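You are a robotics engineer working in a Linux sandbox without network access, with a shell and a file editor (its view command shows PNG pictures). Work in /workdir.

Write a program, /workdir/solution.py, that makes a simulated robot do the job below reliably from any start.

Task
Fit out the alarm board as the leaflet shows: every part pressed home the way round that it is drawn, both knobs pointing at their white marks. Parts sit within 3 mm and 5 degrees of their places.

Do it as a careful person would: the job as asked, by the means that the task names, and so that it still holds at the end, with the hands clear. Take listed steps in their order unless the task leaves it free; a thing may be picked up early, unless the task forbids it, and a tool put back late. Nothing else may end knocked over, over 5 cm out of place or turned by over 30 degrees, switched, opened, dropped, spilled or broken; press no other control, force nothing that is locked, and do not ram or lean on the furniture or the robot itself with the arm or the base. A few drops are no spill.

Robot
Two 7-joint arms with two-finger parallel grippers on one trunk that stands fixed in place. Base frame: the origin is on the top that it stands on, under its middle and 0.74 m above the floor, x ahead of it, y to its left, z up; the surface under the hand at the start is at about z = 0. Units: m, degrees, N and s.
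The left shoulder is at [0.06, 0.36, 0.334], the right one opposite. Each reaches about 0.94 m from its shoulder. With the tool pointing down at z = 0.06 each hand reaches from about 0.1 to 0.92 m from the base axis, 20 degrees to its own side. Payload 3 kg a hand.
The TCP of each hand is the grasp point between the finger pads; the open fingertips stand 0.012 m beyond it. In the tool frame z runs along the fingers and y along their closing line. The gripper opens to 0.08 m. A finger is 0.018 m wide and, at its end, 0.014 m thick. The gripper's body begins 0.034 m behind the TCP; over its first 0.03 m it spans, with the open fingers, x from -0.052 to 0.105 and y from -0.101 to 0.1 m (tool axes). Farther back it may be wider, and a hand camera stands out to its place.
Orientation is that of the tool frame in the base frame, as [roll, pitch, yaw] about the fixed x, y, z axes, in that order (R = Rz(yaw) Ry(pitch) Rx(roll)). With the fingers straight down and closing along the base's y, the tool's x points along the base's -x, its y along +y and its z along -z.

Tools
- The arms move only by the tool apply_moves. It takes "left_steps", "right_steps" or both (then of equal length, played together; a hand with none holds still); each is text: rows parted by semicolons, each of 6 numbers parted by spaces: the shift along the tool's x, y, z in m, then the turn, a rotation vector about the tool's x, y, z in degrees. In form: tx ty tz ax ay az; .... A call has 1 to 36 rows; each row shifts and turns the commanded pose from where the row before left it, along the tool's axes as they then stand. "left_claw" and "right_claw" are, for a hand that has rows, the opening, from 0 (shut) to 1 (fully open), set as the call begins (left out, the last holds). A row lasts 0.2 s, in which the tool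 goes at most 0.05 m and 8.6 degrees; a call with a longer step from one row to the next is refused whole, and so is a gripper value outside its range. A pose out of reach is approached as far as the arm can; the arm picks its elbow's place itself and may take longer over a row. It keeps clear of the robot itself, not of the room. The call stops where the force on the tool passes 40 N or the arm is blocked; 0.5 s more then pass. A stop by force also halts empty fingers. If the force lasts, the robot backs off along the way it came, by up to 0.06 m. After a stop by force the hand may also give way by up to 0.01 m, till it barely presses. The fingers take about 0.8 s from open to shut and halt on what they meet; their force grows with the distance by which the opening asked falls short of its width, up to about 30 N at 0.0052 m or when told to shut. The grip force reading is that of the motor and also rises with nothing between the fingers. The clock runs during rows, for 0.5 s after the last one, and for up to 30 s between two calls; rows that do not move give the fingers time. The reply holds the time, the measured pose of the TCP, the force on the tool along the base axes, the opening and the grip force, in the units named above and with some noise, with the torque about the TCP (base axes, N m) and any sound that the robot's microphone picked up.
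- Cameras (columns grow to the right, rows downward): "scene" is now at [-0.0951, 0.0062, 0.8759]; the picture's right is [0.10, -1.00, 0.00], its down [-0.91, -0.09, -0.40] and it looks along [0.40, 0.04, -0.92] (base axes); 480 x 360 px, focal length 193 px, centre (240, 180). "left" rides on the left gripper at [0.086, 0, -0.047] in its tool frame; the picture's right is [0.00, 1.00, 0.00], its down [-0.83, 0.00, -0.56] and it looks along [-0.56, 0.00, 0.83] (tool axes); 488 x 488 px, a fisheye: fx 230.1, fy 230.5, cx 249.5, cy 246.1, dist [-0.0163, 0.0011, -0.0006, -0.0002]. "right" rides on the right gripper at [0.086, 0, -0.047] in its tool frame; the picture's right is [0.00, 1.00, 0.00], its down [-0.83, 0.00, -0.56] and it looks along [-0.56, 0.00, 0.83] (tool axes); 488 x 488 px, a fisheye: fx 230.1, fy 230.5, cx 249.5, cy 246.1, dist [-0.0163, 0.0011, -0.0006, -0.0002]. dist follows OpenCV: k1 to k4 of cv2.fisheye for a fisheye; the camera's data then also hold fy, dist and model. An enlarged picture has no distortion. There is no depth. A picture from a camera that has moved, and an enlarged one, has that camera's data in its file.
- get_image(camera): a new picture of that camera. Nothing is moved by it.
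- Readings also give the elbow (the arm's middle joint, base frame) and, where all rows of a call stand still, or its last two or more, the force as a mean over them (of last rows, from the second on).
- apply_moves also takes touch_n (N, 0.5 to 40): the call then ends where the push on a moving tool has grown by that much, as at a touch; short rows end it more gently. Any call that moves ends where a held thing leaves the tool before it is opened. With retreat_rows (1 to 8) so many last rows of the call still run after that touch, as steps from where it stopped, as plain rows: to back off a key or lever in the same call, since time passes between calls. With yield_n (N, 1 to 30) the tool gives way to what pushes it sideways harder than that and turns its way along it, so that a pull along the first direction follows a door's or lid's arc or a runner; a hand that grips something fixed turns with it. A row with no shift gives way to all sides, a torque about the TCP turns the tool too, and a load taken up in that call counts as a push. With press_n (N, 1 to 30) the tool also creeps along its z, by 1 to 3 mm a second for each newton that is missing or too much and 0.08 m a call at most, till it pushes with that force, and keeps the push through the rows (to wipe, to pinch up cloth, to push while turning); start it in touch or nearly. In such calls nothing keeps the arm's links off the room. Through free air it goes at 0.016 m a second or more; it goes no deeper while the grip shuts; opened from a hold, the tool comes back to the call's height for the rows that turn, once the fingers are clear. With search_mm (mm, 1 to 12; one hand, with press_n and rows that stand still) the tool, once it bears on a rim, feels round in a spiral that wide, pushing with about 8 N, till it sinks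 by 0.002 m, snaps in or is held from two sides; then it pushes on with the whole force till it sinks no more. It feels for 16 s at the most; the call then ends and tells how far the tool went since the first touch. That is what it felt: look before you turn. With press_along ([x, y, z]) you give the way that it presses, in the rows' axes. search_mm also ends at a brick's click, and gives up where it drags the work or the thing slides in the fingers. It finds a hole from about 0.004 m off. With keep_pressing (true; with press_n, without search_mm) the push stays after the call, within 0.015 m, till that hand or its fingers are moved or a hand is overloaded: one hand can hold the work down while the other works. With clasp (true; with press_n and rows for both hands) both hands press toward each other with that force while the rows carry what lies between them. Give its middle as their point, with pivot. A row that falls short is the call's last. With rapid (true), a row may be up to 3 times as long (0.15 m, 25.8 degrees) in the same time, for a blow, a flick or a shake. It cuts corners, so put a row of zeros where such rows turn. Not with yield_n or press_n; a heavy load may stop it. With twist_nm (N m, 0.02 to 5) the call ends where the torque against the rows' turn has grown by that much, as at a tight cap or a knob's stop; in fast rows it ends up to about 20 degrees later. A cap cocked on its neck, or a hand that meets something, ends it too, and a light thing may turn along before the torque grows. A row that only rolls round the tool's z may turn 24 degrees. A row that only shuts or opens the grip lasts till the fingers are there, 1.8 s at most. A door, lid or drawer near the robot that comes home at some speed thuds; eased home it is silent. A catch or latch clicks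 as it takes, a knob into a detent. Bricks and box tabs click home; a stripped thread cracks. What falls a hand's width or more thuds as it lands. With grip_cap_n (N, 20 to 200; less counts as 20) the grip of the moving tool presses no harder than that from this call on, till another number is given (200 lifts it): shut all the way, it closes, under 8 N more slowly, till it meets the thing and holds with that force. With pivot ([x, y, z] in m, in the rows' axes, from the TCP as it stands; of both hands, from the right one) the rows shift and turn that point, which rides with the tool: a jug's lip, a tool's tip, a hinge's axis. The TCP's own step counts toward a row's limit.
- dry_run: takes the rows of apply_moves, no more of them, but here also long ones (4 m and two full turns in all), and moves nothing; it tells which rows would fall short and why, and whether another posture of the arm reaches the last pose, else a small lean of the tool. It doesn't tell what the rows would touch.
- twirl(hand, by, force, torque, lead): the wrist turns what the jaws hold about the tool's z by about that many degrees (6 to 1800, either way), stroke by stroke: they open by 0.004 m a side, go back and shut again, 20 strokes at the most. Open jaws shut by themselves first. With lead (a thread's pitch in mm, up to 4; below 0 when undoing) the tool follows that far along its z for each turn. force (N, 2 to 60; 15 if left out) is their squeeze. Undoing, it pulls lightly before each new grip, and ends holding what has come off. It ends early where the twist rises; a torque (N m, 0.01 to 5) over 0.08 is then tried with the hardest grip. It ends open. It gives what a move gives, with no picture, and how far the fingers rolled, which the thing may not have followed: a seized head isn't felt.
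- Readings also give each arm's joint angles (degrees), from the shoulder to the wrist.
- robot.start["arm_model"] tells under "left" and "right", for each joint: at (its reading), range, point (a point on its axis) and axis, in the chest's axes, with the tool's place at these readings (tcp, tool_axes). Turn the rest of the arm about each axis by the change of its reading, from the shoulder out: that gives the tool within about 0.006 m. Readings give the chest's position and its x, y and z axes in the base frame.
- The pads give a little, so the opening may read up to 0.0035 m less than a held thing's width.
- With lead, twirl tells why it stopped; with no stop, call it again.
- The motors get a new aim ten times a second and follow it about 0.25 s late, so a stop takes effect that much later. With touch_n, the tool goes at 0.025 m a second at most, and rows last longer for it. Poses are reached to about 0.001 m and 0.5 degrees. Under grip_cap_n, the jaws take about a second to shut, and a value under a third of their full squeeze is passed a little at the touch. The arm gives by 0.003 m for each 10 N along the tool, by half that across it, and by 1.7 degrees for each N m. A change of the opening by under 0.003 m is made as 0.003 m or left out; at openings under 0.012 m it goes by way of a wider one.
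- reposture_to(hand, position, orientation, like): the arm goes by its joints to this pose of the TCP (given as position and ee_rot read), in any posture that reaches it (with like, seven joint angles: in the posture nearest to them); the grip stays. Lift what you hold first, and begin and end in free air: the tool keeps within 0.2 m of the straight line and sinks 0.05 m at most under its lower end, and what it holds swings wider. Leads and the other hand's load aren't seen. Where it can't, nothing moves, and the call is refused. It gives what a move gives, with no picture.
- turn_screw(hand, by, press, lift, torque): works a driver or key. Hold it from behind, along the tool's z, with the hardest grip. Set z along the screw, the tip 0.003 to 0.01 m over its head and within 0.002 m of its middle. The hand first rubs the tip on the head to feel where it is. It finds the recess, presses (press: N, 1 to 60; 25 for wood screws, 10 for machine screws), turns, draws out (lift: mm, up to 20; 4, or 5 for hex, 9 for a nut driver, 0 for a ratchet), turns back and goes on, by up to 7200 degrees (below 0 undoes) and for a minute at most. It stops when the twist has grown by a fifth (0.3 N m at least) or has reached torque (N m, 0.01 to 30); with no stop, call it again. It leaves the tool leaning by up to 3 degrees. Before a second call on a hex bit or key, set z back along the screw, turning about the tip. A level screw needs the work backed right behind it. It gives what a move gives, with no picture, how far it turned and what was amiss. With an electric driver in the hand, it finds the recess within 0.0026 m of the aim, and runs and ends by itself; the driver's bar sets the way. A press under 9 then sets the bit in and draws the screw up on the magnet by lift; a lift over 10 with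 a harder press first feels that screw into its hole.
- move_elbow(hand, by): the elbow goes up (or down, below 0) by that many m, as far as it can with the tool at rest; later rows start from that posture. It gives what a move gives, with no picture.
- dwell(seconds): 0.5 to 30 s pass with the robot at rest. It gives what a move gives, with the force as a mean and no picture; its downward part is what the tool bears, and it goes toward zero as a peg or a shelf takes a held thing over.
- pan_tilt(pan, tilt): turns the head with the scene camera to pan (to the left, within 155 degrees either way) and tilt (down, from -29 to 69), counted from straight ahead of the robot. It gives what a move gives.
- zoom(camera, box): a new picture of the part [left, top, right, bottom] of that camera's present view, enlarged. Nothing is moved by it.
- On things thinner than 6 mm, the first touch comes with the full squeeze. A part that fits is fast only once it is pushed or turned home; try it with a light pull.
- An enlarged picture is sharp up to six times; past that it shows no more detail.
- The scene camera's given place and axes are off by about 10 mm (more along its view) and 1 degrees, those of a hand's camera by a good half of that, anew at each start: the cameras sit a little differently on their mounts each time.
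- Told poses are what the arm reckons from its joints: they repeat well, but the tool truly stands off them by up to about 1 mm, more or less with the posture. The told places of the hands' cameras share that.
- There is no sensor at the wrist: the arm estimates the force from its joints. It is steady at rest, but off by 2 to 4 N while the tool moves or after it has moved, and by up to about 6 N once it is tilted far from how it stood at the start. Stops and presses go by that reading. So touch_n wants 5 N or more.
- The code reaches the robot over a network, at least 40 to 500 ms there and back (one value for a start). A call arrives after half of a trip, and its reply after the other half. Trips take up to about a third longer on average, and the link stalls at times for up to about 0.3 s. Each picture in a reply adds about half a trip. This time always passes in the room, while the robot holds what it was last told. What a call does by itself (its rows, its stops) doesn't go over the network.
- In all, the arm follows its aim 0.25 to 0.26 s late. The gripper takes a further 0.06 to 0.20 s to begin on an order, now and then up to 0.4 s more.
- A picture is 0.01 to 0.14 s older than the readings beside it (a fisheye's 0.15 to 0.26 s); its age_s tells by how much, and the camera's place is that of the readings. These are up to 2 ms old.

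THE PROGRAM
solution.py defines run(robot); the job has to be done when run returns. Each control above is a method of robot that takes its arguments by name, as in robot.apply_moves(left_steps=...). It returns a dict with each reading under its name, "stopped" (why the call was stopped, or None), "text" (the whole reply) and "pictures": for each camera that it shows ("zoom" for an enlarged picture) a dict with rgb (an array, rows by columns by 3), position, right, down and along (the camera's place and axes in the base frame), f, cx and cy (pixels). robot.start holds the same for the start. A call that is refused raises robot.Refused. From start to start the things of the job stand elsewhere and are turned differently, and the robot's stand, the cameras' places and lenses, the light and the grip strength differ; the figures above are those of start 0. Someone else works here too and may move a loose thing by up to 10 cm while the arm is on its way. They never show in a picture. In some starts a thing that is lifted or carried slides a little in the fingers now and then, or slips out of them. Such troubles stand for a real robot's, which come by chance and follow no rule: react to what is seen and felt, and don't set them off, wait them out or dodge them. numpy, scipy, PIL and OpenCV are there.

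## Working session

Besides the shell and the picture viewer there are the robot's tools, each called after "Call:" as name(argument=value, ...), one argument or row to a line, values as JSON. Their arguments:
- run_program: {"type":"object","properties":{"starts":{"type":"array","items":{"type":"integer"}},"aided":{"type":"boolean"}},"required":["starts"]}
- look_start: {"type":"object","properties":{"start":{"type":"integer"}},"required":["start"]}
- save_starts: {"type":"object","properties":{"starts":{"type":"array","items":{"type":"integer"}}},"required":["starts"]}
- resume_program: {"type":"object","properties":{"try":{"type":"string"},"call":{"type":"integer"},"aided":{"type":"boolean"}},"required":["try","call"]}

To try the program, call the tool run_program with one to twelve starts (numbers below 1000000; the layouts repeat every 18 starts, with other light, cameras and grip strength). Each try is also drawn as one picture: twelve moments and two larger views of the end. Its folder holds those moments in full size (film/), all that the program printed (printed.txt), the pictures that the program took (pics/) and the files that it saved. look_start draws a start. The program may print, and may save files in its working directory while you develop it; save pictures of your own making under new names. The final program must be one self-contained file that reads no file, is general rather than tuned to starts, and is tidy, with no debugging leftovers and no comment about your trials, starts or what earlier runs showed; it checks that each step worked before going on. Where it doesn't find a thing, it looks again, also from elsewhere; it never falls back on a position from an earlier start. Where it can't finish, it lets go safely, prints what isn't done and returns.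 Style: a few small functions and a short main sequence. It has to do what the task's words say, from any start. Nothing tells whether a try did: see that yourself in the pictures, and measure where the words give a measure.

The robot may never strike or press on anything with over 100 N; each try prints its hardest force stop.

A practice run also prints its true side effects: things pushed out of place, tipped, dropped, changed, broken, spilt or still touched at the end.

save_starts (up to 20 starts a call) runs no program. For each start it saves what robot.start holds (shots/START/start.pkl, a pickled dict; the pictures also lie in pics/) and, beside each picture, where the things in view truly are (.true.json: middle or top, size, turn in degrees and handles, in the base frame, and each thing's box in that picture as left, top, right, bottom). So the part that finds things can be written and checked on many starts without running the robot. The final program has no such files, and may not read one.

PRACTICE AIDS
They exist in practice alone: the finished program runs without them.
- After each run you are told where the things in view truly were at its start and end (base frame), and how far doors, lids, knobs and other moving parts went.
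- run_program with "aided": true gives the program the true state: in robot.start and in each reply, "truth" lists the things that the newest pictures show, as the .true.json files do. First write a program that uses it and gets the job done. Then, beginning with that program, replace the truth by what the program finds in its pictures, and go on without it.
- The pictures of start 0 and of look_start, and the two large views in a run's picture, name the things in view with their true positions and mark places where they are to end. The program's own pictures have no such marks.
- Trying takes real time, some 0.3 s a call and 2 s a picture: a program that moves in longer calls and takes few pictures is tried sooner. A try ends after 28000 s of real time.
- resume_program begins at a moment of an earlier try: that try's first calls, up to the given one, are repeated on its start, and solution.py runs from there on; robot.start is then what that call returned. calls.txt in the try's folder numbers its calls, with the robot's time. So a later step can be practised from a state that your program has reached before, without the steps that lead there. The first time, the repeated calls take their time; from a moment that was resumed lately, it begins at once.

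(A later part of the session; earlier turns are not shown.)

Call:
run_program(
  starts=[200,201,202,203,204,205,206,207],
  aided=true,
)

```text
start 200: the program ran to its end; ended at 4402 s after 2475 calls; force stops 2, the hardest at 40 N; side effects: none; picture: runs/028_start200/film.png
truly, at the start (base frame, m): alarm board middle [0.335, -0.08, 0.016], turned -88.0 degrees; memory chip middle [0.297, 0.149, 0.011], turned -163.0 degrees; controller module middle [0.469, 0.269, 0.013], turned 146.0 degrees; blue relay middle [0.315, 0.069, 0.012], turned -15.0 degrees; round siren middle [0.321, -0.275, 0.017], turned -113.0 degrees; display module middle [0.425, 0.16, 0.014], turned -90.0 degrees; motion sensor middle [0.407, -0.275, 0.019], turned 0.0 degrees; smoke sensor middle [0.425, -0.355, 0.018], turned -90.0 degrees; green terminal block middle [0.407, -0.315, 0.013], turned -68.0 degrees; yellow key top middle [0.252, -0.367, 0.011], turned -59.0 degrees; green key top middle [0.285, -0.275, 0.011], turned -90.0 degrees; alarm leaflet middle [0.62, -0.063, 0.133], turned -91.0 degrees; grey parts tray middle [0.355, -0.33, 0.007], turned -90.0 degrees; yellow duster middle [0.328, -0.593, 0.016], its own corners [[0.414, -0.552, 0.001], [0.434, -0.632, 0.013], [0.223, -0.604, 0.001], [0.283, -0.522, 0.002]], 30% lying open; beige parts tray middle [0.355, 0.19, 0.007], turned -90.0 degrees
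truly, at the end (base frame, m): alarm board middle [0.329, -0.081, 0.016], turned -90.0 degrees; memory chip middle [0.327, -0.069, 0.021], turned -90.0 degrees; controller module middle [0.326, -0.013, 0.023], turned -90.0 degrees; blue relay middle [0.327, -0.114, 0.027], turned -90.0 degrees; round siren middle [0.327, -0.155, 0.027], turned -88.0 degrees; display module middle [0.372, -0.028, 0.023], turned -90.0 degrees; motion sensor middle [0.375, -0.104, 0.029], turned -90.0 degrees; smoke sensor middle [0.375, -0.154, 0.027], turned -89.0 degrees; green terminal block middle [0.283, -0.167, 0.027], turned -90.0 degrees; pointer knob middle [0.282, -0.003, 0.029], turned -90.0 degrees; pointer knob middle [0.282, -0.041, 0.029], turned -89.0 degrees; red key top middle [0.283, -0.075, 0.025], turned 90.0 degrees; yellow key top middle [0.283, -0.105, 0.025], turned 1.0 degrees; green key top middle [0.283, -0.135, 0.025], turned -90.0 degrees
[105] Trying again: let fall on purpose
[496] Trying again: let fall on purpose
[686] Trying again: let fall on purpose
[799] Trying again: let fall on purpose
[833] Trying again: the siren is not where it was
[974] Trying again: let fall on purpose
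[1066] Trying again: let fall on purpose
[1170] Trying again: the right arm was stopped on its way
[1332] Trying again: let fall on purpose
[1450] Trying again: let fall on purpose
[1595] Trying again: let fall on purpose
[1765] Trying again: let fall on purpose
[1915] Trying again: let fall on purpose
[2194] Trying again: the right arm was stopped on its way
[2265] Trying again: the right arm was stopped on its way
[2475] All parts are home.
calls 2475 clock 4401.4 real 3749 cpu 786 ['436296']

start 201: the program ran to its end; ended at 3659 s after 2417 calls; force stops 1, the hardest at 40 N; side effects: none; picture: runs/028_start201/film.png
truly, at the start (base frame, m): alarm board middle [0.334, 0.016, 0.016], turned -81.0 degrees; memory chip middle [0.294, 0.362, 0.011], turned -68.0 degrees; controller module middle [0.339, 0.28, 0.014], turned -126.0 degrees; blue relay middle [0.521, 0.293, 0.009], turned 137.0 degrees; round siren middle [0.357, -0.141, 0.017], turned 22.0 degrees; display module middle [0.428, 0.208, 0.014], turned -124.0 degrees; motion sensor middle [0.425, -0.175, 0.02], turned -90.0 degrees; smoke sensor middle [0.396, -0.226, 0.017], turned -95.0 degrees; green terminal block middle [0.327, -0.254, 0.013], turned 18.0 degrees; alarm leaflet middle [0.631, 0.002, 0.133], turned -90.0 degrees; beige parts tray middle [0.355, 0.29, 0.007], turned -90.0 degrees; orange t-shirt middle [0.375, 0.566, 0.007], its own corners (two of the hem, then the upper outer ends) [[0.237, 0.434, 0.011], [0.512, 0.433, 0.011], [0.422, 0.542, 0.005], [0.328, 0.544, 0.005]], the middle of its top edge [0.375, 0.455, 0.006], 44% lying open; grey parts tray middle [0.355, -0.23, 0.007], turned -90.0 degrees
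truly, at the end (base frame, m): alarm board middle [0.33, 0.015, 0.016], turned -81.0 degrees; memory chip middle [0.327, 0.027, 0.021], turned -81.0 degrees; controller module middle [0.318, 0.082, 0.023], turned -82.0 degrees; blue relay middle [0.332, -0.017, 0.029], turned 98.0 degrees; round siren middle [0.435, 0.144, 0.012], turned -26.0 degrees; display module middle [0.366, 0.073, 0.023], turned -82.0 degrees; motion sensor middle [0.38, -0.002, 0.029], turned -81.0 degrees; smoke sensor middle [0.387, -0.051, 0.027], turned -81.0 degrees; green terminal block middle [0.298, -0.077, 0.027], turned -82.0 degrees; pointer knob middle [0.279, 0.048, 0.029], turned -83.0 degrees; pointer knob middle [0.273, 0.085, 0.029], turned -81.0 degrees; red key top middle [0.342, -0.04, 0.023], turned -171.0 degrees; yellow key top middle [0.289, -0.016, 0.025], turned 8.0 degrees; green key top middle [0.293, -0.045, 0.025], turned -171.0 degrees; grey parts tray middle [0.355, -0.23, 0.007], turned -90.0 degrees; alarm leaflet middle [0.631, 0.002, 0.133], turned -90.0 degrees
[131] Trying again: let fall on purpose
[347] Trying again: let fall on purpose
[501] Trying again: let fall on purpose
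[558] Trying again: the display is not where it was
[594] Trying again: the display is not where it was
[629] Trying again: the display is not where it was
[824] Trying again: let fall on purpose
[912] Trying again: let fall on purpose
[1079] Trying again: let fall on purpose
[1235] Trying again: let fall on purpose
[1295] Trying again: the knob is not where it was
[1327] Trying again: it is not where it was
[1491] Trying again: let fall on purpose
[1527] Trying again: the right hand did not get through
[1571] Trying again: no hand gets at the red key
[1597] Trying again: no hand gets at the red key
[1622] Trying again: no hand gets at the red key
[1648] Trying again: no hand gets at the red key
[1674] Trying again: no hand gets at the red key
[1700] Trying again: no hand gets at the red key
[1726] Trying again: no hand gets at the red key
[1752] Trying again: no hand gets at the red key
[1778] Trying again: no hand gets at the red key
[1823] Trying again: let fall on purpose
[1999] Trying again: let fall on purpose
[2032] Trying again: the green key is not where it was
[2068] Trying again: the green key is not where it was
[2113] Trying again: the right hand did not get through
[2242] Trying again: no hand gets at the red key
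[2267] Trying again: no hand gets at the red key
[2292] Trying again: no hand gets at the red key
[2317] Trying again: no hand gets at the red key
[2342] Trying again: no hand gets at the red key
[2367] Trying again: no hand gets at the red key
[2392] Trying again: no hand gets at the red key
[2417] Trying again: no hand gets at the red key
solution.py", line 1792, in run
    part.done = persist(job, 12, advance, part)
                ~~~~~~~^^^^^^^^^^^^^^^^^^^^^^^^
  File "solution.py", line 1764, in persist
    print("Trying again:", trouble)
    ~~~~~^^^^^^^^^^^^^^^^^^^^^^^^^^
  File "solution.py", line 1809, in print
    if STATE['prints'] == 12 and 'Trying' in str(a[0]): raise KeyError('too many troubles')
                                                        ^^^^^^^^^^^^^^^^^^^^^^^^^^^^^^^^^^^
KeyError: 'too many troubles'

calls 2417 clock 3658.5 real 3670 cpu 895 ['419788']

start 202: the program ran to its end; ended at 2363 s after 1260 calls; force stops 2, the hardest at 40 N; side effects: none; picture: runs/028_start202/film.png
truly, at the start (base frame, m): alarm board middle [0.257, 0.02, 0.016], turned -28.0 degrees; memory chip middle [0.458, 0.351, 0.011], turned -108.0 degrees; controller module middle [0.343, 0.362, 0.013], turned -142.0 degrees; blue relay middle [0.306, 0.286, 0.014], turned -135.0 degrees; round siren middle [0.331, -0.181, 0.017], turned 167.0 degrees; display module middle [0.447, 0.217, 0.014], turned -79.0 degrees; motion sensor middle [0.418, -0.093, 0.014], turned 67.0 degrees; smoke sensor middle [0.425, -0.255, 0.018], turned -90.0 degrees; green terminal block middle [0.327, -0.25, 0.013], turned -177.0 degrees; pointer knob middle [0.257, 0.326, 0.013], turned 140.0 degrees; pointer knob middle [0.272, 0.199,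 0.013], turned 25.0 degrees; green key top middle [0.285, -0.207, 0.011], turned 119.0 degrees; alarm leaflet middle [0.628, 0.074, 0.133], turned -89.0 degrees; beige parts tray middle [0.351, 0.285, 0.007], turned -90.0 degrees; grey parts tray middle [0.355, -0.23, 0.007], turned -90.0 degrees
truly, at the end (base frame, m): alarm board middle [0.254, 0.015, 0.016], turned -29.0 degrees; memory chip middle [0.243, 0.019, 0.021], turned -29.0 degrees; controller module middle [0.194, 0.047, 0.023], turned -29.0 degrees; blue relay middle [0.282, -0.003, 0.027], turned -29.0 degrees; round siren middle [0.318, -0.023, 0.027], turned -118.0 degrees; display module middle [0.23, 0.079, 0.023], turned -29.0 degrees; motion sensor middle [0.298, 0.044, 0.029], turned -29.0 degrees; smoke sensor middle [0.341, 0.019, 0.027], turned -29.0 degrees; green terminal block middle [0.307, -0.067, 0.027], turned -29.0 degrees; pointer knob middle [0.164, 0.013, 0.029], turned -30.0 degrees; pointer knob middle [0.197, -0.006, 0.029], turned -30.0 degrees; red key top middle [0.227, -0.022, 0.025], turned 61.0 degrees; yellow key top middle [0.31, 0.002, 0.022], turned 109.0 degrees; green key top middle [0.285, -0.207, 0.011], turned 119.0 degrees; grey parts tray middle [0.355, -0.23, 0.007], turned -90.0 degrees; beige parts tray middle [0.351, 0.285, 0.007], turned -90.0 degrees
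[100] Trying again: let fall on purpose
[219] Trying again: let fall on purpose
[454] Trying again: let fall on purpose
[839] Trying again: let fall on purpose
[984] Trying again: let fall on purpose
[1010] Trying again: no hand gets at the yellow key
[1035] Trying again: no hand gets at the yellow key
[1060] Trying again: no hand gets at the yellow key
[1085] Trying again: no hand gets at the yellow key
[1110] Trying again: no hand gets at the yellow key
[1135] Trying again: no hand gets at the yellow key
[1160] Trying again: no hand gets at the yellow key
[1185] Trying again: no hand gets at the yellow key
[1210] Trying again: no hand gets at the yellow key
[1235] Trying again: no hand gets at the yellow key
[1260] Trying again: no hand gets at the yellow key
solution.py", line 1792, in run
    part.done = persist(job, 12, advance, part)
                ~~~~~~~^^^^^^^^^^^^^^^^^^^^^^^^
  File "solution.py", line 1764, in persist
    print("Trying again:", trouble)
    ~~~~~^^^^^^^^^^^^^^^^^^^^^^^^^^
  File "solution.py", line 1809, in print
    if STATE['prints'] == 12 and 'Trying' in str(a[0]): raise KeyError('too many troubles')
                                                        ^^^^^^^^^^^^^^^^^^^^^^^^^^^^^^^^^^^
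KeyError: 'too many troubles'

calls 1260 clock 2362.0 real 2257 cpu 426 ['364076']

start 203: the program ran to its end; ended at 4992 s after 2451 calls; force stops 0; side effects: none; picture: runs/028_start203/film.png
truly, at the start (base frame, m): alarm board middle [0.319, 0.03, 0.016], turned -109.0 degrees; memory chip middle [0.3, 0.346, 0.011], turned -48.0 degrees; controller module middle [0.383, 0.318, 0.013], turned -91.0 degrees; blue relay middle [0.333, 0.205, 0.014], turned 119.0 degrees; round siren middle [0.334, -0.133, 0.017], turned 14.0 degrees; display module middle [0.425, 0.26, 0.014], turned -90.0 degrees; motion sensor middle [0.413, -0.137, 0.019], turned 83.0 degrees; smoke sensor middle [0.399, -0.231, 0.017], turned -172.0 degrees; green terminal block middle [0.351, -0.2, 0.013], turned -36.0 degrees; red key top middle [0.223, -0.366, 0.008], turned 3.0 degrees; yellow key top middle [0.275, -0.298, 0.011], turned 87.0 degrees; green key top middle [0.277, -0.165, 0.011], turned -169.0 degrees; alarm leaflet middle [0.624, 0.07, 0.133], turned -90.0 degrees; grey parts tray middle [0.355, -0.23, 0.007], turned -90.0 degrees; beige parts tray middle [0.355, 0.29, 0.007], turned -90.0 degrees; yellow duster middle [0.328, -0.493, 0.016], its own corners [[0.415, -0.451, 0.001], [0.434, -0.531, 0.013], [0.223, -0.504, 0.001], [0.283, -0.421, 0.002]], 30% lying open
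truly, at the end (base frame, m): alarm board middle [0.319, 0.029, 0.016], turned -109.0 degrees; memory chip middle [0.321, 0.041, 0.021], turned -110.0 degrees; controller module middle [0.339, 0.094, 0.023], turned -109.0 degrees; blue relay middle [0.306, -0.001, 0.027], turned -109.0 degrees; round siren middle [0.292, -0.04, 0.027], turned 69.0 degrees; display module middle [0.319, 0.054, 0.035], turned -133.0 degrees; motion sensor middle [0.39, -0.155, 0.019], turned 74.0 degrees; smoke sensor middle [0.399, -0.231, 0.017], turned -172.0 degrees; green terminal block middle [0.351, -0.2, 0.013], turned -31.0 degrees; pointer knob middle [0.228, 0.279, 0.013], turned -82.0 degrees; pointer knob middle [0.191, 0.196, 0.008], turned -127.0 degrees; red key top middle [0.223, -0.366, 0.008], turned 3.0 degrees; yellow key top middle [0.275, -0.298, 0.011], turned 87.0 degrees; green key top middle [0.277, -0.165, 0.011], turned -169.0 degrees; alarm leaflet middle [0.624, 0.07, 0.133], turned -90.0 degrees; beige parts tray middle [0.355, 0.29, 0.007], turned -90.0 degrees
[98] Trying again: let fall on purpose
[254] Trying again: let fall on purpose
[407] Trying again: let fall on purpose
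[491] Trying again: let fall on purpose
[671] Trying again: the display is not where it was
[849] Trying again: the display is not where it was
[1027] Trying again: the display is not where it was
[1205] Trying again: the display is not where it was
[1383] Trying again: the display is not where it was
[1561] Trying again: the display is not where it was
[1739] Trying again: the display is not where it was
[1917] Trying again: the display is not where it was
[2095] Trying again: the display is not where it was
[2273] Trying again: the display is not where it was
[2451] Trying again: the display is not where it was
solution.py", line 1792, in run
    part.done = persist(job, 12, advance, part)
                ~~~~~~~^^^^^^^^^^^^^^^^^^^^^^^^
  File "solution.py", line 1764, in persist
    print("Trying again:", trouble)
    ~~~~~^^^^^^^^^^^^^^^^^^^^^^^^^^
  File "solution.py", line 1809, in print
    if STATE['prints'] == 12 and 'Trying' in str(a[0]): raise KeyError('too many troubles')
                                                        ^^^^^^^^^^^^^^^^^^^^^^^^^^^^^^^^^^^
KeyError: 'too many troubles'

calls 2451 clock 4991.7 real 4453 cpu 1457 ['458600']

start 204: the program ran to its end; ended at 3184 s after 2248 calls; force stops 2, the hardest at 40 N; side effects: none; picture: runs/028_start204/film.png
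truly, at the start (base frame, m): alarm board middle [0.383, 0.089, 0.016], turned 94.0 degrees; memory chip middle [0.318, 0.289, 0.011], turned -111.0 degrees; controller module middle [0.305, 0.406, 0.013], turned -118.0 degrees; blue relay middle [0.563, 0.406, 0.009], turned 125.0 degrees; round siren middle [0.33, -0.15, 0.017], turned -68.0 degrees; display module middle [0.425, 0.31, 0.014], turned -90.0 degrees; motion sensor middle [0.397, -0.128, 0.019], turned 93.0 degrees; smoke sensor middle [0.425, -0.205, 0.018], turned -90.0 degrees; green terminal block middle [0.381, -0.209, 0.013], turned 164.0 degrees; pointer knob middle [0.253, 0.351, 0.013], turned 139.0 degrees; yellow key top middle [0.248, -0.275, 0.011], turned 71.0 degrees; green key top middle [0.23, -0.184, 0.011], turned -113.0 degrees; alarm leaflet middle [0.6, 0.098, 0.133], turned -89.0 degrees; grey parts tray middle [0.355, -0.18, 0.007], turned -90.0 degrees; beige parts tray middle [0.355, 0.34, 0.007], turned -90.0 degrees; orange t-shirt middle [0.375, 0.616, 0.007], its own corners (two of the hem, then the upper outer ends) [[0.237, 0.484, 0.011], [0.512, 0.483, 0.011], [0.422, 0.592, 0.005], [0.328, 0.594, 0.005]], the middle of its top edge [0.375, 0.505, 0.006], 44% lying open
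truly, at the end (base frame, m): alarm board middle [0.29, 0.08, 0.016], turned 79.0 degrees; memory chip middle [0.289, 0.068, 0.022], turned 79.0 degrees; controller module middle [0.279, 0.013, 0.023], turned 79.0 degrees; blue relay middle [0.298, 0.112, 0.027], turned -101.0 degrees; round siren middle [0.305, 0.153, 0.027], turned 171.0 degrees; display module middle [0.237, 0.037, 0.023], turned 80.0 degrees; motion sensor middle [0.249, 0.112, 0.029], turned 79.0 degrees; smoke sensor middle [0.258, 0.161, 0.027], turned 79.0 degrees; green terminal block middle [0.351, 0.156, 0.027], turned 79.0 degrees; pointer knob middle [0.328, 0.032, 0.029], turned 80.0 degrees; pointer knob middle [0.321, -0.005, 0.029], turned 79.0 degrees; red key top middle [0.334, 0.066, 0.025], turned 79.0 degrees; yellow key top middle [0.339, 0.095, 0.025], turned 79.0 degrees; green key top middle [0.345, 0.125, 0.025], turned 169.0 degrees
[34] Trying again: the board is not seen well
[143] Trying again: let fall on purpose
[340] Trying again: let fall on purpose
[384] Trying again: the left hand did not get through
[615] Trying again: let fall on purpose
[733] Trying again: let fall on purpose
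[934] Trying again: let fall on purpose
[1064] Trying again: let fall on purpose
[1222] Trying again: let fall on purpose
[1266] Trying again: the fingers missed it
[1342] Trying again: the right arm was stopped on its way
[1484] Trying again: let fall on purpose
[1722] Trying again: let fall on purpose
[1849] Trying again: let fall on purpose
[1895] Trying again: the yellow key is not where it was
[1938] Trying again: no hand gets at the yellow key
[2108] Trying again: let fall on purpose
[2248] All parts are home.
calls 2248 clock 3184.2 real 3184 cpu 711 ['539900']

start 205: the program ran to its end; ended at 2527 s after 1421 calls; force stops 4, the hardest at 40 N; side effects: none; picture: runs/028_start205/film.png
truly, at the start (base frame, m): alarm board middle [0.261, 0.004, 0.016], turned 180.0 degrees; memory chip middle [0.401, 0.196, 0.011], turned 165.0 degrees; controller module middle [0.466, 0.388, 0.013], turned 4.0 degrees; blue relay middle [0.295, 0.375, 0.014], turned -148.0 degrees; round siren middle [0.326, -0.146, 0.017], turned 146.0 degrees; display module middle [0.388, 0.296, 0.013], turned -114.0 degrees; motion sensor middle [0.436, -0.095, 0.014], turned 56.0 degrees; smoke sensor middle [0.43, -0.227, 0.017], turned 180.0 degrees; green terminal block middle [0.355, -0.255, 0.018], turned -90.0 degrees; pointer knob middle [0.285, 0.3, 0.013], turned -90.0 degrees; pointer knob middle [0.284, 0.212, 0.013], turned -134.0 degrees; red key top middle [0.28, -0.145, 0.011], turned -150.0 degrees; green key top middle [0.278, -0.316, 0.011], turned -43.0 degrees; alarm leaflet middle [0.61, -0.004, 0.133], turned -88.0 degrees; beige parts tray middle [0.355, 0.29, 0.007], turned -90.0 degrees; orange t-shirt middle [0.374,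 0.567, 0.007], its own corners (two of the hem, then the upper outer ends) [[0.237, 0.434, 0.011], [0.512, 0.434, 0.011], [0.422, 0.542, 0.005], [0.327, 0.544, 0.005]], the middle of its top edge [0.375, 0.455, 0.006], 44% lying open
truly, at the end (base frame, m): alarm board middle [0.257, 0.002, 0.016], turned 179.0 degrees; memory chip middle [0.269, 0.004, 0.021], turned 179.0 degrees; controller module middle [0.325, 0.003, 0.023], turned 179.0 degrees; blue relay middle [0.224, 0.005, 0.027], turned 179.0 degrees; round siren middle [0.183, 0.005, 0.027], turned 0.0 degrees; display module middle [0.308, -0.042, 0.023], turned 179.0 degrees; motion sensor middle [0.232, -0.043, 0.029], turned 179.0 degrees; smoke sensor middle [0.182, -0.043, 0.027], turned 180.0 degrees; green terminal block middle [0.171, 0.05, 0.027], turned 180.0 degrees; pointer knob middle [0.335, 0.047, 0.029], turned 179.0 degrees; pointer knob middle [0.297, 0.048, 0.029], turned 179.0 degrees; red key top middle [0.263, 0.048, 0.025], turned 179.0 degrees; yellow key top middle [0.233, 0.049, 0.025], turned 179.0 degrees; green key top middle [0.203, 0.049, 0.025], turned 179.0 degrees
[249] Trying again: let fall on purpose
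[381] Trying again: let fall on purpose
[542] Trying again: let fall on purpose
[836] Trying again: let fall on purpose
[991] Trying again: let fall on purpose
[1125] Trying again: let fall on purpose
[1160] Trying again: the green key is not where it was
[1192] Trying again: the green key is not where it was
[1233] Trying again: the green key is not where it was
[1272] Trying again: the green key is not where it was
[1312] Trying again: the green key is not where it was
[1421] All parts are home.
calls 1421 clock 2526.4 real 2365 cpu 446 ['368484']

start 206: the program ran to its end; ended at 2505 s after 1435 calls; force stops 1, the hardest at 40 N; side effects: none; picture: runs/028_start206/film.png
truly, at the start (base frame, m): alarm board middle [0.357, -0.155, 0.016], turned -100.0 degrees; memory chip middle [0.469, 0.157, 0.011], turned -103.0 degrees; controller module middle [0.383, 0.0, 0.013], turned 178.0 degrees; blue relay middle [0.31, 0.157, 0.014], turned -101.0 degrees; round siren middle [0.348, -0.398, 0.017], turned 96.0 degrees; display module middle [0.421, 0.068, 0.014], turned -91.0 degrees; motion sensor middle [0.389, -0.36, 0.019], turned 103.0 degrees; smoke sensor middle [0.425, -0.455, 0.018], turned -90.0 degrees; green terminal block middle [0.355, -0.455, 0.018], turned -90.0 degrees; pointer knob middle [0.227, 0.162, 0.013], turned 114.0 degrees; pointer knob middle [0.281, 0.046, 0.013], turned -91.0 degrees; red key top middle [0.263, -0.511, 0.011], turned -166.0 degrees; yellow key top middle [0.239, -0.464, 0.011], turned 115.0 degrees; green key top middle [0.223, -0.553, 0.006], turned -167.0 degrees; grey parts tray middle [0.355, -0.43, 0.007], turned -90.0 degrees; alarm leaflet middle [0.633, -0.22, 0.133],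 turned -90.0 degrees
truly, at the end (base frame, m): alarm board middle [0.355, -0.153, 0.016], turned -100.0 degrees; memory chip middle [0.355, -0.141, 0.021], turned -101.0 degrees; controller module middle [0.365, -0.086, 0.023], turned -100.0 degrees; blue relay middle [0.347, -0.185, 0.027], turned -100.0 degrees; round siren middle [0.339, -0.225, 0.027], turned -10.0 degrees; display module middle [0.407, -0.109, 0.023], turned -100.0 degrees; motion sensor middle [0.396, -0.185, 0.029], turned -100.0 degrees; smoke sensor middle [0.387, -0.234, 0.027], turned -100.0 degrees; green terminal block middle [0.403, -0.08, 0.044], turned -102.0 degrees; pointer knob middle [0.28, 0.046, 0.013], turned -91.0 degrees; red key top middle [0.263, -0.511, 0.011], turned -166.0 degrees; yellow key top middle [0.239, -0.464, 0.011], turned 115.0 degrees; green key top middle [0.223, -0.553, 0.006], turned -167.0 degrees; yellow duster middle [0.328, -0.693, 0.016], its own corners [[0.415, -0.651, 0.001], [0.434, -0.731, 0.013], [0.223, -0.704, 0.001], [0.283, -0.621, 0.002]], 30% lying open; grey parts tray middle [0.355, -0.43, 0.007], turned -90.0 degrees
[98] Trying again: let fall on purpose
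[142] Trying again: the memory chip is not where it was
[172] Trying again: the memory chip is not where it was
[207] Trying again: the memory chip is not where it was
[455] Trying again: let fall on purpose
[600] Trying again: let fall on purpose
[635] Trying again: the fingers missed it
[770] Trying again: let fall on purpose
[885] Trying again: let fall on purpose
[930] Trying again: the right hand did not get through
[979] Trying again: the left hand did not get through
[1028] Trying again: the terminal block is not where it was
[1065] Trying again: the terminal block is not where it was
[1101] Trying again: the terminal block is not where it was
[1138] Trying again: the terminal block is not where it was
[1173] Trying again: the terminal block is not where it was
[1264] Trying again: the terminal block is not where it was
[1309] Trying again: the terminal block is not where it was
[1345] Trying again: the terminal block is not where it was
[1435] Trying again: the terminal block is not where it was
solution.py", line 1792, in run
    part.done = persist(job, 12, advance, part)
                ~~~~~~~^^^^^^^^^^^^^^^^^^^^^^^^
  File "solution.py", line 1764, in persist
    print("Trying again:", trouble)
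    ~~~~~^^^^^^^^^^^^^^^^^^^^^^^^^^
  File "solution.py", line 1809, in print
    if STATE['prints'] == 12 and 'Trying' in str(a[0]): raise KeyError('too many troubles')
                                                        ^^^^^^^^^^^^^^^^^^^^^^^^^^^^^^^^^^^
KeyError: 'too many troubles'

calls 1435 clock 2504.8 real 2675 cpu 748 ['474636']

start 207: the program ran to its end; ended at 1112 s after 638 calls; force stops 0; side effects: none; picture: runs/028_start207/film.png
truly, at the start (base frame, m): alarm board middle [0.265, 0.034, 0.016], turned -32.0 degrees; memory chip middle [0.409, 0.327, 0.011], turned -26.0 degrees; controller module middle [0.31, 0.238, 0.013], turned 34.0 degrees; blue relay middle [0.415, 0.414, 0.012], turned 158.0 degrees; round siren middle [0.366, -0.136, 0.017], turned 173.0 degrees; display module middle [0.437, 0.225, 0.014], turned -144.0 degrees; motion sensor middle [0.425, -0.175, 0.02], turned -90.0 degrees; smoke sensor middle [0.401, -0.227, 0.017], turned -156.0 degrees; green terminal block middle [0.306, -0.237, 0.013], turned -55.0 degrees; pointer knob middle [0.264, 0.386, 0.013], turned -63.0 degrees; pointer knob middle [0.234, 0.278, 0.013], turned -47.0 degrees; green key top middle [0.282, -0.156, 0.011], turned -141.0 degrees; alarm leaflet middle [0.62, 0.083, 0.133], turned -87.0 degrees; beige parts tray middle [0.355, 0.29, 0.007], turned -90.0 degrees; grey parts tray middle [0.355, -0.23, 0.007], turned -90.0 degrees; orange t-shirt middle [0.375, 0.566, 0.007], its own corners (two of the hem, then the upper outer ends) [[0.237, 0.434, 0.011], [0.512, 0.433, 0.011], [0.422, 0.542, 0.005], [0.328, 0.544, 0.005]], the middle of its top edge [0.375, 0.455, 0.006], 44% lying open
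truly, at the end (base frame, m): alarm board middle [0.265, 0.034, 0.016], turned -32.0 degrees; memory chip middle [0.288, 0.02, 0.028], turned -13.0 degrees; controller module middle [0.31, 0.238, 0.013], turned 34.0 degrees; blue relay middle [0.415, 0.414, 0.012], turned 158.0 degrees; round siren middle [0.366, -0.136, 0.017], turned 173.0 degrees; display module middle [0.437, 0.225, 0.014], turned -144.0 degrees; motion sensor middle [0.425, -0.175, 0.02], turned -90.0 degrees; smoke sensor middle [0.401, -0.227, 0.017], turned -156.0 degrees; green terminal block middle [0.306, -0.237, 0.013], turned -55.0 degrees; pointer knob middle [0.264, 0.386, 0.013], turned -63.0 degrees; pointer knob middle [0.234, 0.278, 0.013], turned -47.0 degrees; green key top middle [0.282, -0.156, 0.011], turned -141.0 degrees; beige parts tray middle [0.355, 0.29, 0.007], turned -90.0 degrees; alarm leaflet middle [0.62, 0.083, 0.133], turned -87.0 degrees; orange t-shirt middle [0.375, 0.566, 0.007], its own corners (two of the hem, then the upper outer ends) [[0.237, 0.434, 0.011], [0.512, 0.433, 0.011], [0.422, 0.542, 0.005], [0.328, 0.544, 0.005]], the middle of its top edge [0.375, 0.455, 0.006], 44% lying open; grey parts tray middle [0.355, -0.23, 0.007], turned -90.0 degrees
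[101] Trying again: let fall on purpose
[153] Trying again: the memory chip is not where it was
[203] Trying again: the memory chip is not where it was
[253] Trying again: the memory chip is not where it was
[303] Trying again: the memory chip is not where it was
[350] Trying again: the memory chip is not where it was
[396] Trying again: the memory chip is not where it was
[450] Trying again: it is not where it was
[496] Trying again: the memory chip is not where it was
[533] Trying again: the memory chip is not where it was
[592] Trying again: the memory chip is not where it was
[638] Trying again: the memory chip is not where it was
solution.py", line 1792, in run
    part.done = persist(job, 12, advance, part)
                ~~~~~~~^^^^^^^^^^^^^^^^^^^^^^^^
  File "solution.py", line 1764, in persist
    print("Trying again:", trouble)
    ~~~~~^^^^^^^^^^^^^^^^^^^^^^^^^^
  File "solution.py", line 1809, in print
    if STATE['prints'] == 12 and 'Trying' in str(a[0]): raise KeyError('too many troubles')
                                                        ^^^^^^^^^^^^^^^^^^^^^^^^^^^^^^^^^^^
KeyError: 'too many troubles'

calls 638 clock 1111.8 real 1391 cpu 392 ['354884']
```

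```bash
cd /workdir
rm -rf runs/028*/pics runs/027*/pics; cat rp.py; cat src/search.py | sed -n 1,78p; sed -n 90,112p src/search.py
```

```text
"""replay helpers on a run's log.pkl"""
import pickle, glob, sys, numpy as np, cv2
sys.path.insert(0, 'src')
from job import *
np.set_printoptions(precision=2, suppress=True, linewidth=200)
def fmt(T): return '%s%s' % (T[:3, 3] * 1e3, np.degrees(rotvec(T)))
class Run:
    def __init__(s, name):
        s.dir = sorted(glob.glob('runs/%s*' % name))[0]; d = pickle.load(open(s.dir + '/log.pkl', 'rb')); s.__dict__.update(d)
        s.ground = cv2.imdecode(d['ground'], -1).astype(np.float32) / 1000
    def entries(s, kind, lo=0, hi=1e9): return [e for e in s.log if e['kind'] == kind and lo <= e['call'] <= hi]
    def view(s, e):
        if e['kind'] == 'scene':
            T = e['pose']; v = View(dict(rgb=cv2.imdecode(e['jpg'], 1)[..., ::-1], position=T[:3, 3], right=T[:3, 0], down=T[:3, 1], along=T[:3, 2], f=e['f'], cx=e['middle'][0] + .5, cy=e['middle'][1] + .5), .95)
            v.raw = cv2.imdecode(e['jpg'], 1)[..., ::-1].astype(np.float32); return v.balance(e['colour'])
        fingers = [(FINGER, e['tool'] @ turn('z', w) @ shift(0, e['width'] / 2)) for w in (0, 180)]
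        v = View(dict(e['pic'], rgb=cv2.imdecode(e['png'], 1)), e['depth'], e['tool'], fingers).correct(e['correction'])
        return v.balance(e['colour']) if e['colour'] is not None else v
    def views(s, call, n=1): return [s.view(e) for e in s.entries('picture', 0, call)[-n:]]
    def job(s, kind, call):
        e = s.entries(kind, call)[0]; st = e['state']
        class R: start = s.start; Refused = Exception
        j = Job.__new__(Job); j.robot = R; j.world = World(); j.arms = [Arm(R, x) for x in ('left', 'right')]; j.setbacks = []
        j.active = None if st['active'] is None else j.arms[st['active']]; j.world.ground = s.ground
        for sh, T in zip((LEAFLET, BOARD, *TRAYS), st['fixtures']): j.world.fixtures[sh] = T
        for p, (T, pl) in zip(j.world.parts, st['parts']): p.pose = T; p.plugged = pl if isinstance(pl, np.ndarray) else None
        for a, row in zip(j.arms, st['arms']):
            a.correction, a.table_colour, a.joints, a.pose, a.width, k, a.held = row; a.part = None if k is None else j.world.parts[k]
        return j, (None if e['part'] is None else j.world.parts[e['part']])
def draw(v, things, others=(), crop=None, size=420, gain=1.0):
    im = (v.raw * gain).clip(0, 255).astype(np.uint8)[..., ::-1].copy()
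    if crop is not None:
        c = v.pixels(crop[0]); r = crop[1] * v.scale; k = size / (2 * r)
    else: c = v.size / 2; k = size / v.size.max()
    M = np.array([[k, 0, size / 2 - k * c[0]], [0, k, size / 2 - k * c[1]]]); im = cv2.warpAffine(im, M, (size, size), flags=cv2.INTER_CUBIC)
    for sh, T in things:
        _, px, _, col, _ = outline(sh, T, v, others)
        for p, cc in zip(px @ M[:, :2].T + M[:, 2], col): cv2.circle(im, tuple(int(x * 16) for x in p), 14, (255, 0, 255) if cc[0] != cc[1] else (255, 255, 0), -1, cv2.LINE_AA, 4)
    return im
def sheet(ims, name='tmp/o.png', cols=3):
    while len(ims) % cols: ims = ims + [np.zeros_like(ims[0])]
    cv2.imwrite(name, np.vstack([np.hstack(ims[i:i + cols]) for i in range(0, len(ims), cols)]))
from fit import *
# ---------------------------------------------------------------- searching pictures for shapes by their colours

def match(shape, poses, views, blur=0.0, sparse=1):
    """How well the colours in the pictures agree with the shape at each pose, from 0 to 1."""
    total, trust = np.zeros(len(poses)), np.full(len(poses), 1e-3)
    for view in views:
        T = (inverse(view.pose) @ poses).astype(np.float32)
        middles = T[:, :3, :3] @ shape.centre + T[:, :3, 3]
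        inside = np.flatnonzero(view.shows(view.project(middles)))
        toward = np.rint(-3 * np.einsum("nij,ni->nj", T[inside, :3, :3], unit(middles[inside]))).astype(int)
        _, first, group = np.unique(toward @ [100, 10, 1], return_index=True, return_inverse=True)
        for k, direction in enumerate(toward[first]):
            points, colours, weights = (row[::sparse] for row in shape.pattern(tuple(direction)))
            for rows in batches(inside[group == k]):
                pixels = view.project(points @ T[rows, :3, :3].transpose(0, 2, 1) + T[rows, None, :3, 3])
                visible = view.shows(pixels)
                agreement = np.where(visible, view.resembles(pixels, colours, blur), 0.25) @ weights * sparse
                total[rows] += visible.mean(1) ** 6 * agreement
                trust[rows] += visible.mean(1) ** 6
    return total / trust


def evidence(shape, pose, views, others):
    """How much of the pictures a shape explains by its colours, less what speaks against it, against its own size."""
    total = 0.0
    for view in views:
        span = np.linspace(-1.2, 1.2, 70) * shape.radius * view.scale
        pixels = view.pixels(apply(pose, shape.centre)) + np.stack(np.meshgrid(span, span), -1).reshape(-1, 2)
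        pixels = pixels[view.shows(pixels)]
        depth, colour = cast([(shape, pose)], view, pixels)
        pixels, depth, colour = (row[colour >= 0] for row in (pixels, depth, colour))
        if len(pixels):
            seen = cast([*others, *view.fingers], view, pixels)[0] > depth - 3 * MM
            total += (view.resembles(pixels, colour) - 0.35)[seen].sum() / 70 ** 2 * 5
    return total / len(views)


def crispness(shape, pose, views, others):
    """How much of a shape's edges the pictures show, less what they lack of them, against its own girth."""
    total = 0.0
    for view in views:
        index, pixels, across, colours, _ = outline(shape, pose, view, others)
        if len(index):
            offsets, quality = find_edges(view, pixels, across, colours, 8)
            near = (quality * np.exp(-0.5 * (offsets / (0.4 * MM * view.scale)) ** 2)).max(1)
            total += (near / (near + 0.1) - 0.5) @ np.linalg.norm(shape.edges[index, 1], axis=1) / (6 * shape.radius)
    return total / len(views)


def polish(shape, pose, views, spread):
    """The pose nearby, within a spread in mm and degrees, at which the colours agree best, and its score."""
    random, spread = np.random.default_rng(0), metric(spread)
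    mean = np.zeros(6)
    for width in np.geomspace(spread, 0.1 * spread, 12):
        steps = mean + width * random.normal(size=(160, 6))
        scores = match(shape, nudge(shape, pose, steps), views, blur=width[0]) - 0.003 * ((steps / spread) ** 2).sum(1)
        mean = steps[np.argsort(-scores)[:8]].mean(0)
    poses = nudge(shape, pose, mean[None])
    return poses[0], match(shape, poses, views)[0]


def likely_spots(shape, spots, views, most):
    """Those spots at which the colours of the shape stand out most from their surroundings."""
    _, colours, weights = shape.pattern((0, 0, 3))
    mix = np.bincount(colours, np.abs(weights), len(COLOURS)) * (np.array(COLOURS) != "pale")
    response = np.zeros(len(spots))
    for view in views:
        share = sum(np.float32(weight / 255) * layer for weight, layer in zip(mix, view.maps))
        near, far = (cv2.blur(share, (int(k * shape.radius * view.scale),) * 2) for k in (1.1, 3))
        pixels = view.pixels(spots + shape.centre[2] * UP)
        inside = view.shows(pixels)
        column, row = pixels[inside].astype(int).T
        response[inside] = np.maximum(response[inside], (near - far)[row, column])
    best = np.argsort(-response)[:most]
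    return spots[best[response[best] > 0.2 * response.max(initial=0.01)]]


def search(shape, views, spots, spread, ups=(UP,), yaws=None, most=400, keep=4):
    """The best (pose, score) pairs for a shape that rests over one of the spots with one of the given sides up."""
    spots = likely_spots(shape, spots, views, most)
    yaws = yaws or range(0, 360, 10 if shape.radius > 0.03 else 20)
    turns = [resting(shape, turn("z", yaw) @ upended(up)) for up in ups for yaw in yaws]
    poses = np.tile(turns, (len(spots), 1, 1))
    poses[:, :3, 3] += np.repeat(spots, len(turns), 0)
    poses = poses[np.argsort(-match(shape, poses, views, spread[0] * MM, sparse=6))[:len(poses) // 12 + 1]]
    scores, found = match(shape, poses, views, 0.7 * spread[0] * MM) + 0.04 * poses[:, 2, 2], []
    middles = poses[:, :3, :3] @ shape.centre + poses[:, :3, 3]
    while len(found) < keep and scores.max(initial=0) > 0.1:
        best = scores.argmax()
        found.append(polish(shape, poses[best], views, spread))
        near = np.linalg.norm(middles - middles[best], axis=1) < shape.radius
        alike = (poses[:, :3, :3] * poses[best, :3, :3]).sum((1, 2)) > 2.2
        scores = np.where(near & alike, 0, scores - 0.06 * near)
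    return sorted(found, key=lambda pair: -pair[1])


def grid(middle, reach, step, z=0.0):
    """Spots on a level grid."""
    x, y = (m + np.arange(-r, r + step / 2, step) for m, r in zip(middle, np.broadcast_to(reach, 2)))
    return np.stack(np.meshgrid(x, y, [z], indexing="ij"), -1).reshape(-1, 3)
```

```bash
cd /workdir && cat src/view.py src/fit.py
```

```text
from shape import *
# ---------------------------------------------------------------- pictures

TABLE_TINT = np.float32([0.86, 0.98, 1.04])


def soft(x):
    return 0.5 + 0.5 * np.tanh(x)


def broad(mask, radius):
    """What of a mask lies in or next to a disc of that radius which fits into it."""
    def depth(area):
        return cv2.distanceTransform(area.astype(np.uint8), cv2.DIST_L2, 5)
    return mask & (depth(depth(mask) < radius) < 1.45 * radius)


def chroma(image):
    """For each pixel: how vivid it is, its hue, and how warm its tint is against the table's."""
    red, green, blue = np.moveaxis(image, 2, 0) / (image.max(2) + 10)
    warm, lush = red - blue, 1.155 * (green - (red + blue) / 2)
    return (soft((np.hypot(warm / 0.33, lush / 0.2) - 1) / 0.25), np.degrees(np.arctan2(lush, warm)),
            np.log((red / TABLE_TINT[0] + 0.02) / (blue / TABLE_TINT[2] + 0.02)))


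def shade(light, scale):
    """For each pixel: its share of the light around it."""
    window = np.ones((int(0.045 * scale) | 1,) * 2, np.uint8)
    return light / (cv2.morphologyEx(cv2.GaussianBlur(light, (0, 0), 1.5 * MM * scale), cv2.MORPH_CLOSE, window) + 1)


def likenesses(image, scale):
    """How much each pixel resembles each of the COLOURS in turn, from 0 to 1."""
    (vivid, hue, warmth), light = chroma(image), shade(image.max(2), scale)
    pale = (1 - vivid) * soft((light / 0.58 - 1) / 0.2)
    cloth = broad(cv2.blur(vivid * (np.abs(hue) < 35), (3, 3)) > 0.4, 0.017 * scale)
    yield np.maximum(1 - vivid - pale, soft((1 - light / 0.3) / 0.2))
    yield pale
    for low, high in TINTS.values():
        yield pale * soft((warmth - low) / 0.02) * soft((high - warmth) / 0.02)
    for mean, spread in HUES.values():
        yield vivid * ~cloth * np.exp(-0.5 * (((hue - mean + 180) % 360 - 180) / spread) ** 2)
    yield cloth


def camera_pose(picture):
    axes = Rotation.from_matrix(np.array([picture[name] for name in ("right", "down", "along")]).T)
    return frame(axes.as_matrix(), picture["position"])


class View:
    """A picture without distortion, with the place of its camera and how much each pixel resembles each colour."""

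    def __init__(self, picture, depth, tool=np.eye(4), fingers=()):
        self.told = self.pose = camera_pose(picture)
        self.f, self.middle = picture["f"], np.array([picture["cx"], picture["cy"]]) - 0.5
        self.raw = cv2.GaussianBlur(picture["rgb"].astype(np.float32), (0, 0), 0.8)
        self.size = np.array(self.raw.shape[1::-1])
        self.scale, self.tool, self.fingers = self.f / depth, tool, list(fingers)

    def correct(self, correction):
        """Puts the camera where it truly sits on its mount."""
        self.pose = self.tool @ correction @ inverse(self.tool) @ self.told
        return self

    def colour_at(self, points):
        """The usual colour of those of the points that show."""
        pixels = self.pixels(points)
        colours = self.sample(pixels[None, self.shows(pixels)], self.raw)[0] + 1
        return np.median(colours / colours.mean(1, keepdims=True), 0)

    def balance(self, table_colour):
        """Takes out the colour cast, given how the table looks to this camera, and rates the colours."""
        self.image = self.raw * (TABLE_TINT * table_colour.mean() / table_colour).astype(np.float32)
        layers = likenesses(self.image, self.scale)
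        self.maps = np.array([cv2.convertScaleAbs(np.float32(layer), alpha=255) for layer in layers])
        self.levels = {}
        return self

    def discount(self, shape, pose, left=0.0, wholly=True):
        """Fades the colours that a known thing accounts for: all that lie on it, or just its own strong ones."""
        for (_, points), colour in zip(shape.solids, shape.colours):
            seen = apply(inverse(self.pose) @ pose, points)
            if seen[:, 2].min() > 5 * MM and (wholly or COLOURS[colour] not in ("pale", *TINTS)):
                corners = cv2.convexHull(self.project(seen).clip(-1e4, 1e4).round().astype(np.int32))
                mask = cv2.fillConvexPoly(np.zeros(self.size[::-1], np.uint8), corners, 1)
                where = np.nonzero(cv2.polylines(mask, [corners], True, 1, 3))
                rows = (slice(None) if wholly else colour, *where)
                self.maps[rows] = np.minimum(self.maps[rows], int(255 * left))
        self.levels = {}

    def project(self, points):
        return points[..., :2] / np.maximum(points[..., 2:], MM) * self.f + self.middle

    def pixels(self, points):
        return self.project(apply(inverse(self.pose), points))

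    def rays(self, pixels):
        return np.c_[(pixels - self.middle) / self.f, np.ones(len(pixels))]

    def shows(self, pixels, margin=0):
        return ((pixels > margin) & (pixels < self.size - 1 - margin)).all(-1)

    def sample(self, pixels, image):
        return cv2.remap(image, pixels.astype(np.float32), None, cv2.INTER_LINEAR, borderMode=cv2.BORDER_REPLICATE)

    def resembles(self, pixels, colours, blur=0.0):
        """How much pixels resemble colours, in the picture blurred by about that many metres."""
        level = 2 ** int(np.log2(max(1, blur * self.scale)))
        if level > 1 and level not in self.levels:
            small = (cv2.resize(layer, None, fx=1 / level, fy=1 / level, interpolation=cv2.INTER_AREA)
                     for layer in self.maps)
            self.levels[level] = np.array([cv2.GaussianBlur(layer, (0, 0), 0.8) for layer in small])
        maps = self.levels.get(level, self.maps)
        column, row = np.moveaxis(((pixels + 0.5) / level).clip(0, np.array(maps.shape[:0:-1]) - 1).astype(int), -1, 0)
        return maps[colours, row, column] / np.float32(255)
from shape import *
# ---------------------------------------------------------------- fitting shapes to the edges in pictures

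def cast(things, view, pixels):
    """Depth and colour at pixels, for (shape, pose) pairs."""
    rays = view.rays(pixels)
    cameras = [inverse(pose) @ view.pose for _, pose in things]
    hits = np.array([shape.cast(T[:3, 3], rays @ T[:3, :3].T) for (shape, _), T in zip(things, cameras)])
    depth, colour = hits[hits[:, 0].argmin(0), :, np.arange(len(rays))].T
    return depth, colour.astype(int)


def outline(shape, pose, view, others):
    """The edge points of a shape that show, with their pixels, normals, colours on each side and weights."""
    T = inverse(view.pose) @ pose
    points, normals = apply(T, shape.edges[:, 0]), shape.edges[:, 2:] @ T[:3, :3].T
    facing = (np.einsum("nkj,nj->nk", normals, points) < 0).sum(1)
    sharp = (normals[:, 0] * normals[:, 1]).sum(1)
    keep = np.flatnonzero(((facing == 1) | ((facing == 2) & (sharp < 0.8))) & view.shows(view.project(points), 6))
    pixels = view.project(points[keep])
    along = view.project(points[keep] + shape.edges[keep, 1] @ T[:3, :3].T) - pixels
    across = unit(along)[:, ::-1] * [1, -1]
    probes = np.r_[pixels - 1.5 * across, pixels + 1.5 * across, pixels]
    depth, colour = cast([(shape, pose), *others, *view.fingers], view, probes)
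    colour = colour.reshape(3, -1)[:2].T
    crease = colour[:, 0] == colour[:, 1]
    seen = (depth.reshape(3, -1)[2] > points[keep, 2] - 0.25 * MM) & ~(crease & (sharp[keep] > 0.75))
    weight = np.minimum(np.linalg.norm(along, axis=1) / 5, 1) * np.where(crease, 0.4, 1)
    return keep[seen], pixels[seen], across[seen], colour[seen], weight[seen]


def find_edges(view, pixels, across, colours, reach):
    """Along each normal, the offsets of the likeliest edges in the picture and how good they are."""
    steps = np.arange(-reach - 3, reach + 4)
    spots = pixels[:, None] + steps[None, :, None] * across[:, None]
    profile = sum(view.sample(spots + k * across[:, None, ::-1] * [1, -1], view.image) for k in (-2, 0, 2)) / 3
    slope = np.linalg.norm(profile[:, 4:-2] - profile[:, 2:-4], axis=2)
    contrast = np.linalg.norm(profile[:, 5:-1] - profile[:, 1:-5], axis=2) / (profile[:, 3:-3].max(2) + 25)
    quality = contrast ** 2 / (contrast ** 2 + 0.2 ** 2)
    colours = np.where(np.isin(colours, [COLOURS.index(tint) for tint in TINTS]), COLOURS.index("pale"), colours)
    for side, beside in zip(colours.T[..., None], (spots[:, :-6], spots[:, 6:])):
        likeness = np.maximum(view.resembles(beside, side), 0.3 * view.resembles(beside, COLOURS.index("black")))
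        quality *= np.where(side < 0, 1, 0.1 + 0.9 * likeness)
    before, here, after = slope[:, :-2], slope[:, 1:-1], slope[:, 2:]
    quality = quality[:, 1:-1] * ((here > before) & (here >= after))
    offset = steps[4:-4] + 0.5 * (after - before) / np.maximum(2 * here - before - after, 1e-6)
    best = np.argsort(-quality, axis=1)[:, :4]
    return np.take_along_axis(offset, best, 1).clip(-reach, reach), np.take_along_axis(quality, best, 1)


def nudge(shape, pose, steps):
    """The pose shifted and turned about the shape's middle, in its own axes, by each row of steps."""
    moves = np.tile(np.eye(4), (len(steps), 1, 1))
    moves[:, :3, :3] = Rotation.from_rotvec(steps[:, 3:]).as_matrix()
    moves[:, :3, 3] = shape.centre + steps[:, :3] - moves[:, :3, :3] @ shape.centre
    return pose @ moves


def edge_misses(shape, pose, view, others, blur):
    """What a view tells of a shape's pose, or None.

    For each edge point that shows: how it moves with the pose and where edges lie near it (both in units of the blur),
    how good these are, the point's weight, and whether it parts two colours.
    """
    index, pixels, across, colours, weight = outline(shape, pose, view, others)
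    if not len(index):
        return None
    T, points, width = inverse(view.pose) @ pose, shape.edges[index, 0], max(blur * MM * view.scale, 1.0)
    slope = np.c_[across * view.f, (across * (view.middle - pixels)).sum(1)] / apply(T, points)[:, 2:] @ T[:3, :3]
    slopes = np.c_[slope, np.cross(points - shape.centre, slope)]
    offsets, quality = find_edges(view, pixels, across, colours, int(2.5 * width) + 3)
    return slopes / width, offsets / width, quality, weight, colours[:, 0] != colours[:, 1]


def fit(shape, pose, views, spread, others=(), blurs=(1.5, 0.8, 0.4, 0.25), axes=np.eye(4)):
    """The pose nearby at which a shape lies on the edges in the pictures, and the share of its outline that is found.

    spread is how far the pose may be off, in mm and degrees along the axes; blurs are the mm that each round forgives.
    """
    stiffness = np.kron(np.eye(2), axes[:3, :3].T @ pose[:3, :3]) / metric(spread)[:, None]
    prior, moved = stiffness.T @ stiffness, np.zeros(6)
    for blur in blurs:
        rows = [row for row in (edge_misses(shape, pose, view, others, blur) for view in views) if row]
        if not rows:
            return pose, 0.0
        (slopes, offsets, quality, weight, border), step = map(np.concatenate, zip(*rows)), np.zeros(6)
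        for width in np.geomspace(1, 0.65, 8):
            miss = offsets - (slopes @ step)[:, None]
            likely = quality * np.exp(-0.5 * (miss / width) ** 2)
            share = likely / (likely.sum(1, keepdims=True) + 0.08) * weight[:, None] / (3 * width) ** 2
            step = step + np.linalg.solve((slopes.T * share.sum(1)) @ slopes + prior,
                                          slopes.T @ (share * miss).sum(1) - prior @ (moved + step))
        pose, moved = nudge(shape, pose, step[None])[0], moved + step
    near = (quality * np.exp(-0.5 * miss ** 2)).max(1)
    return pose, float(np.average(1.1 * near / (near + 0.1), weights=weight * border + 1e-9))
```

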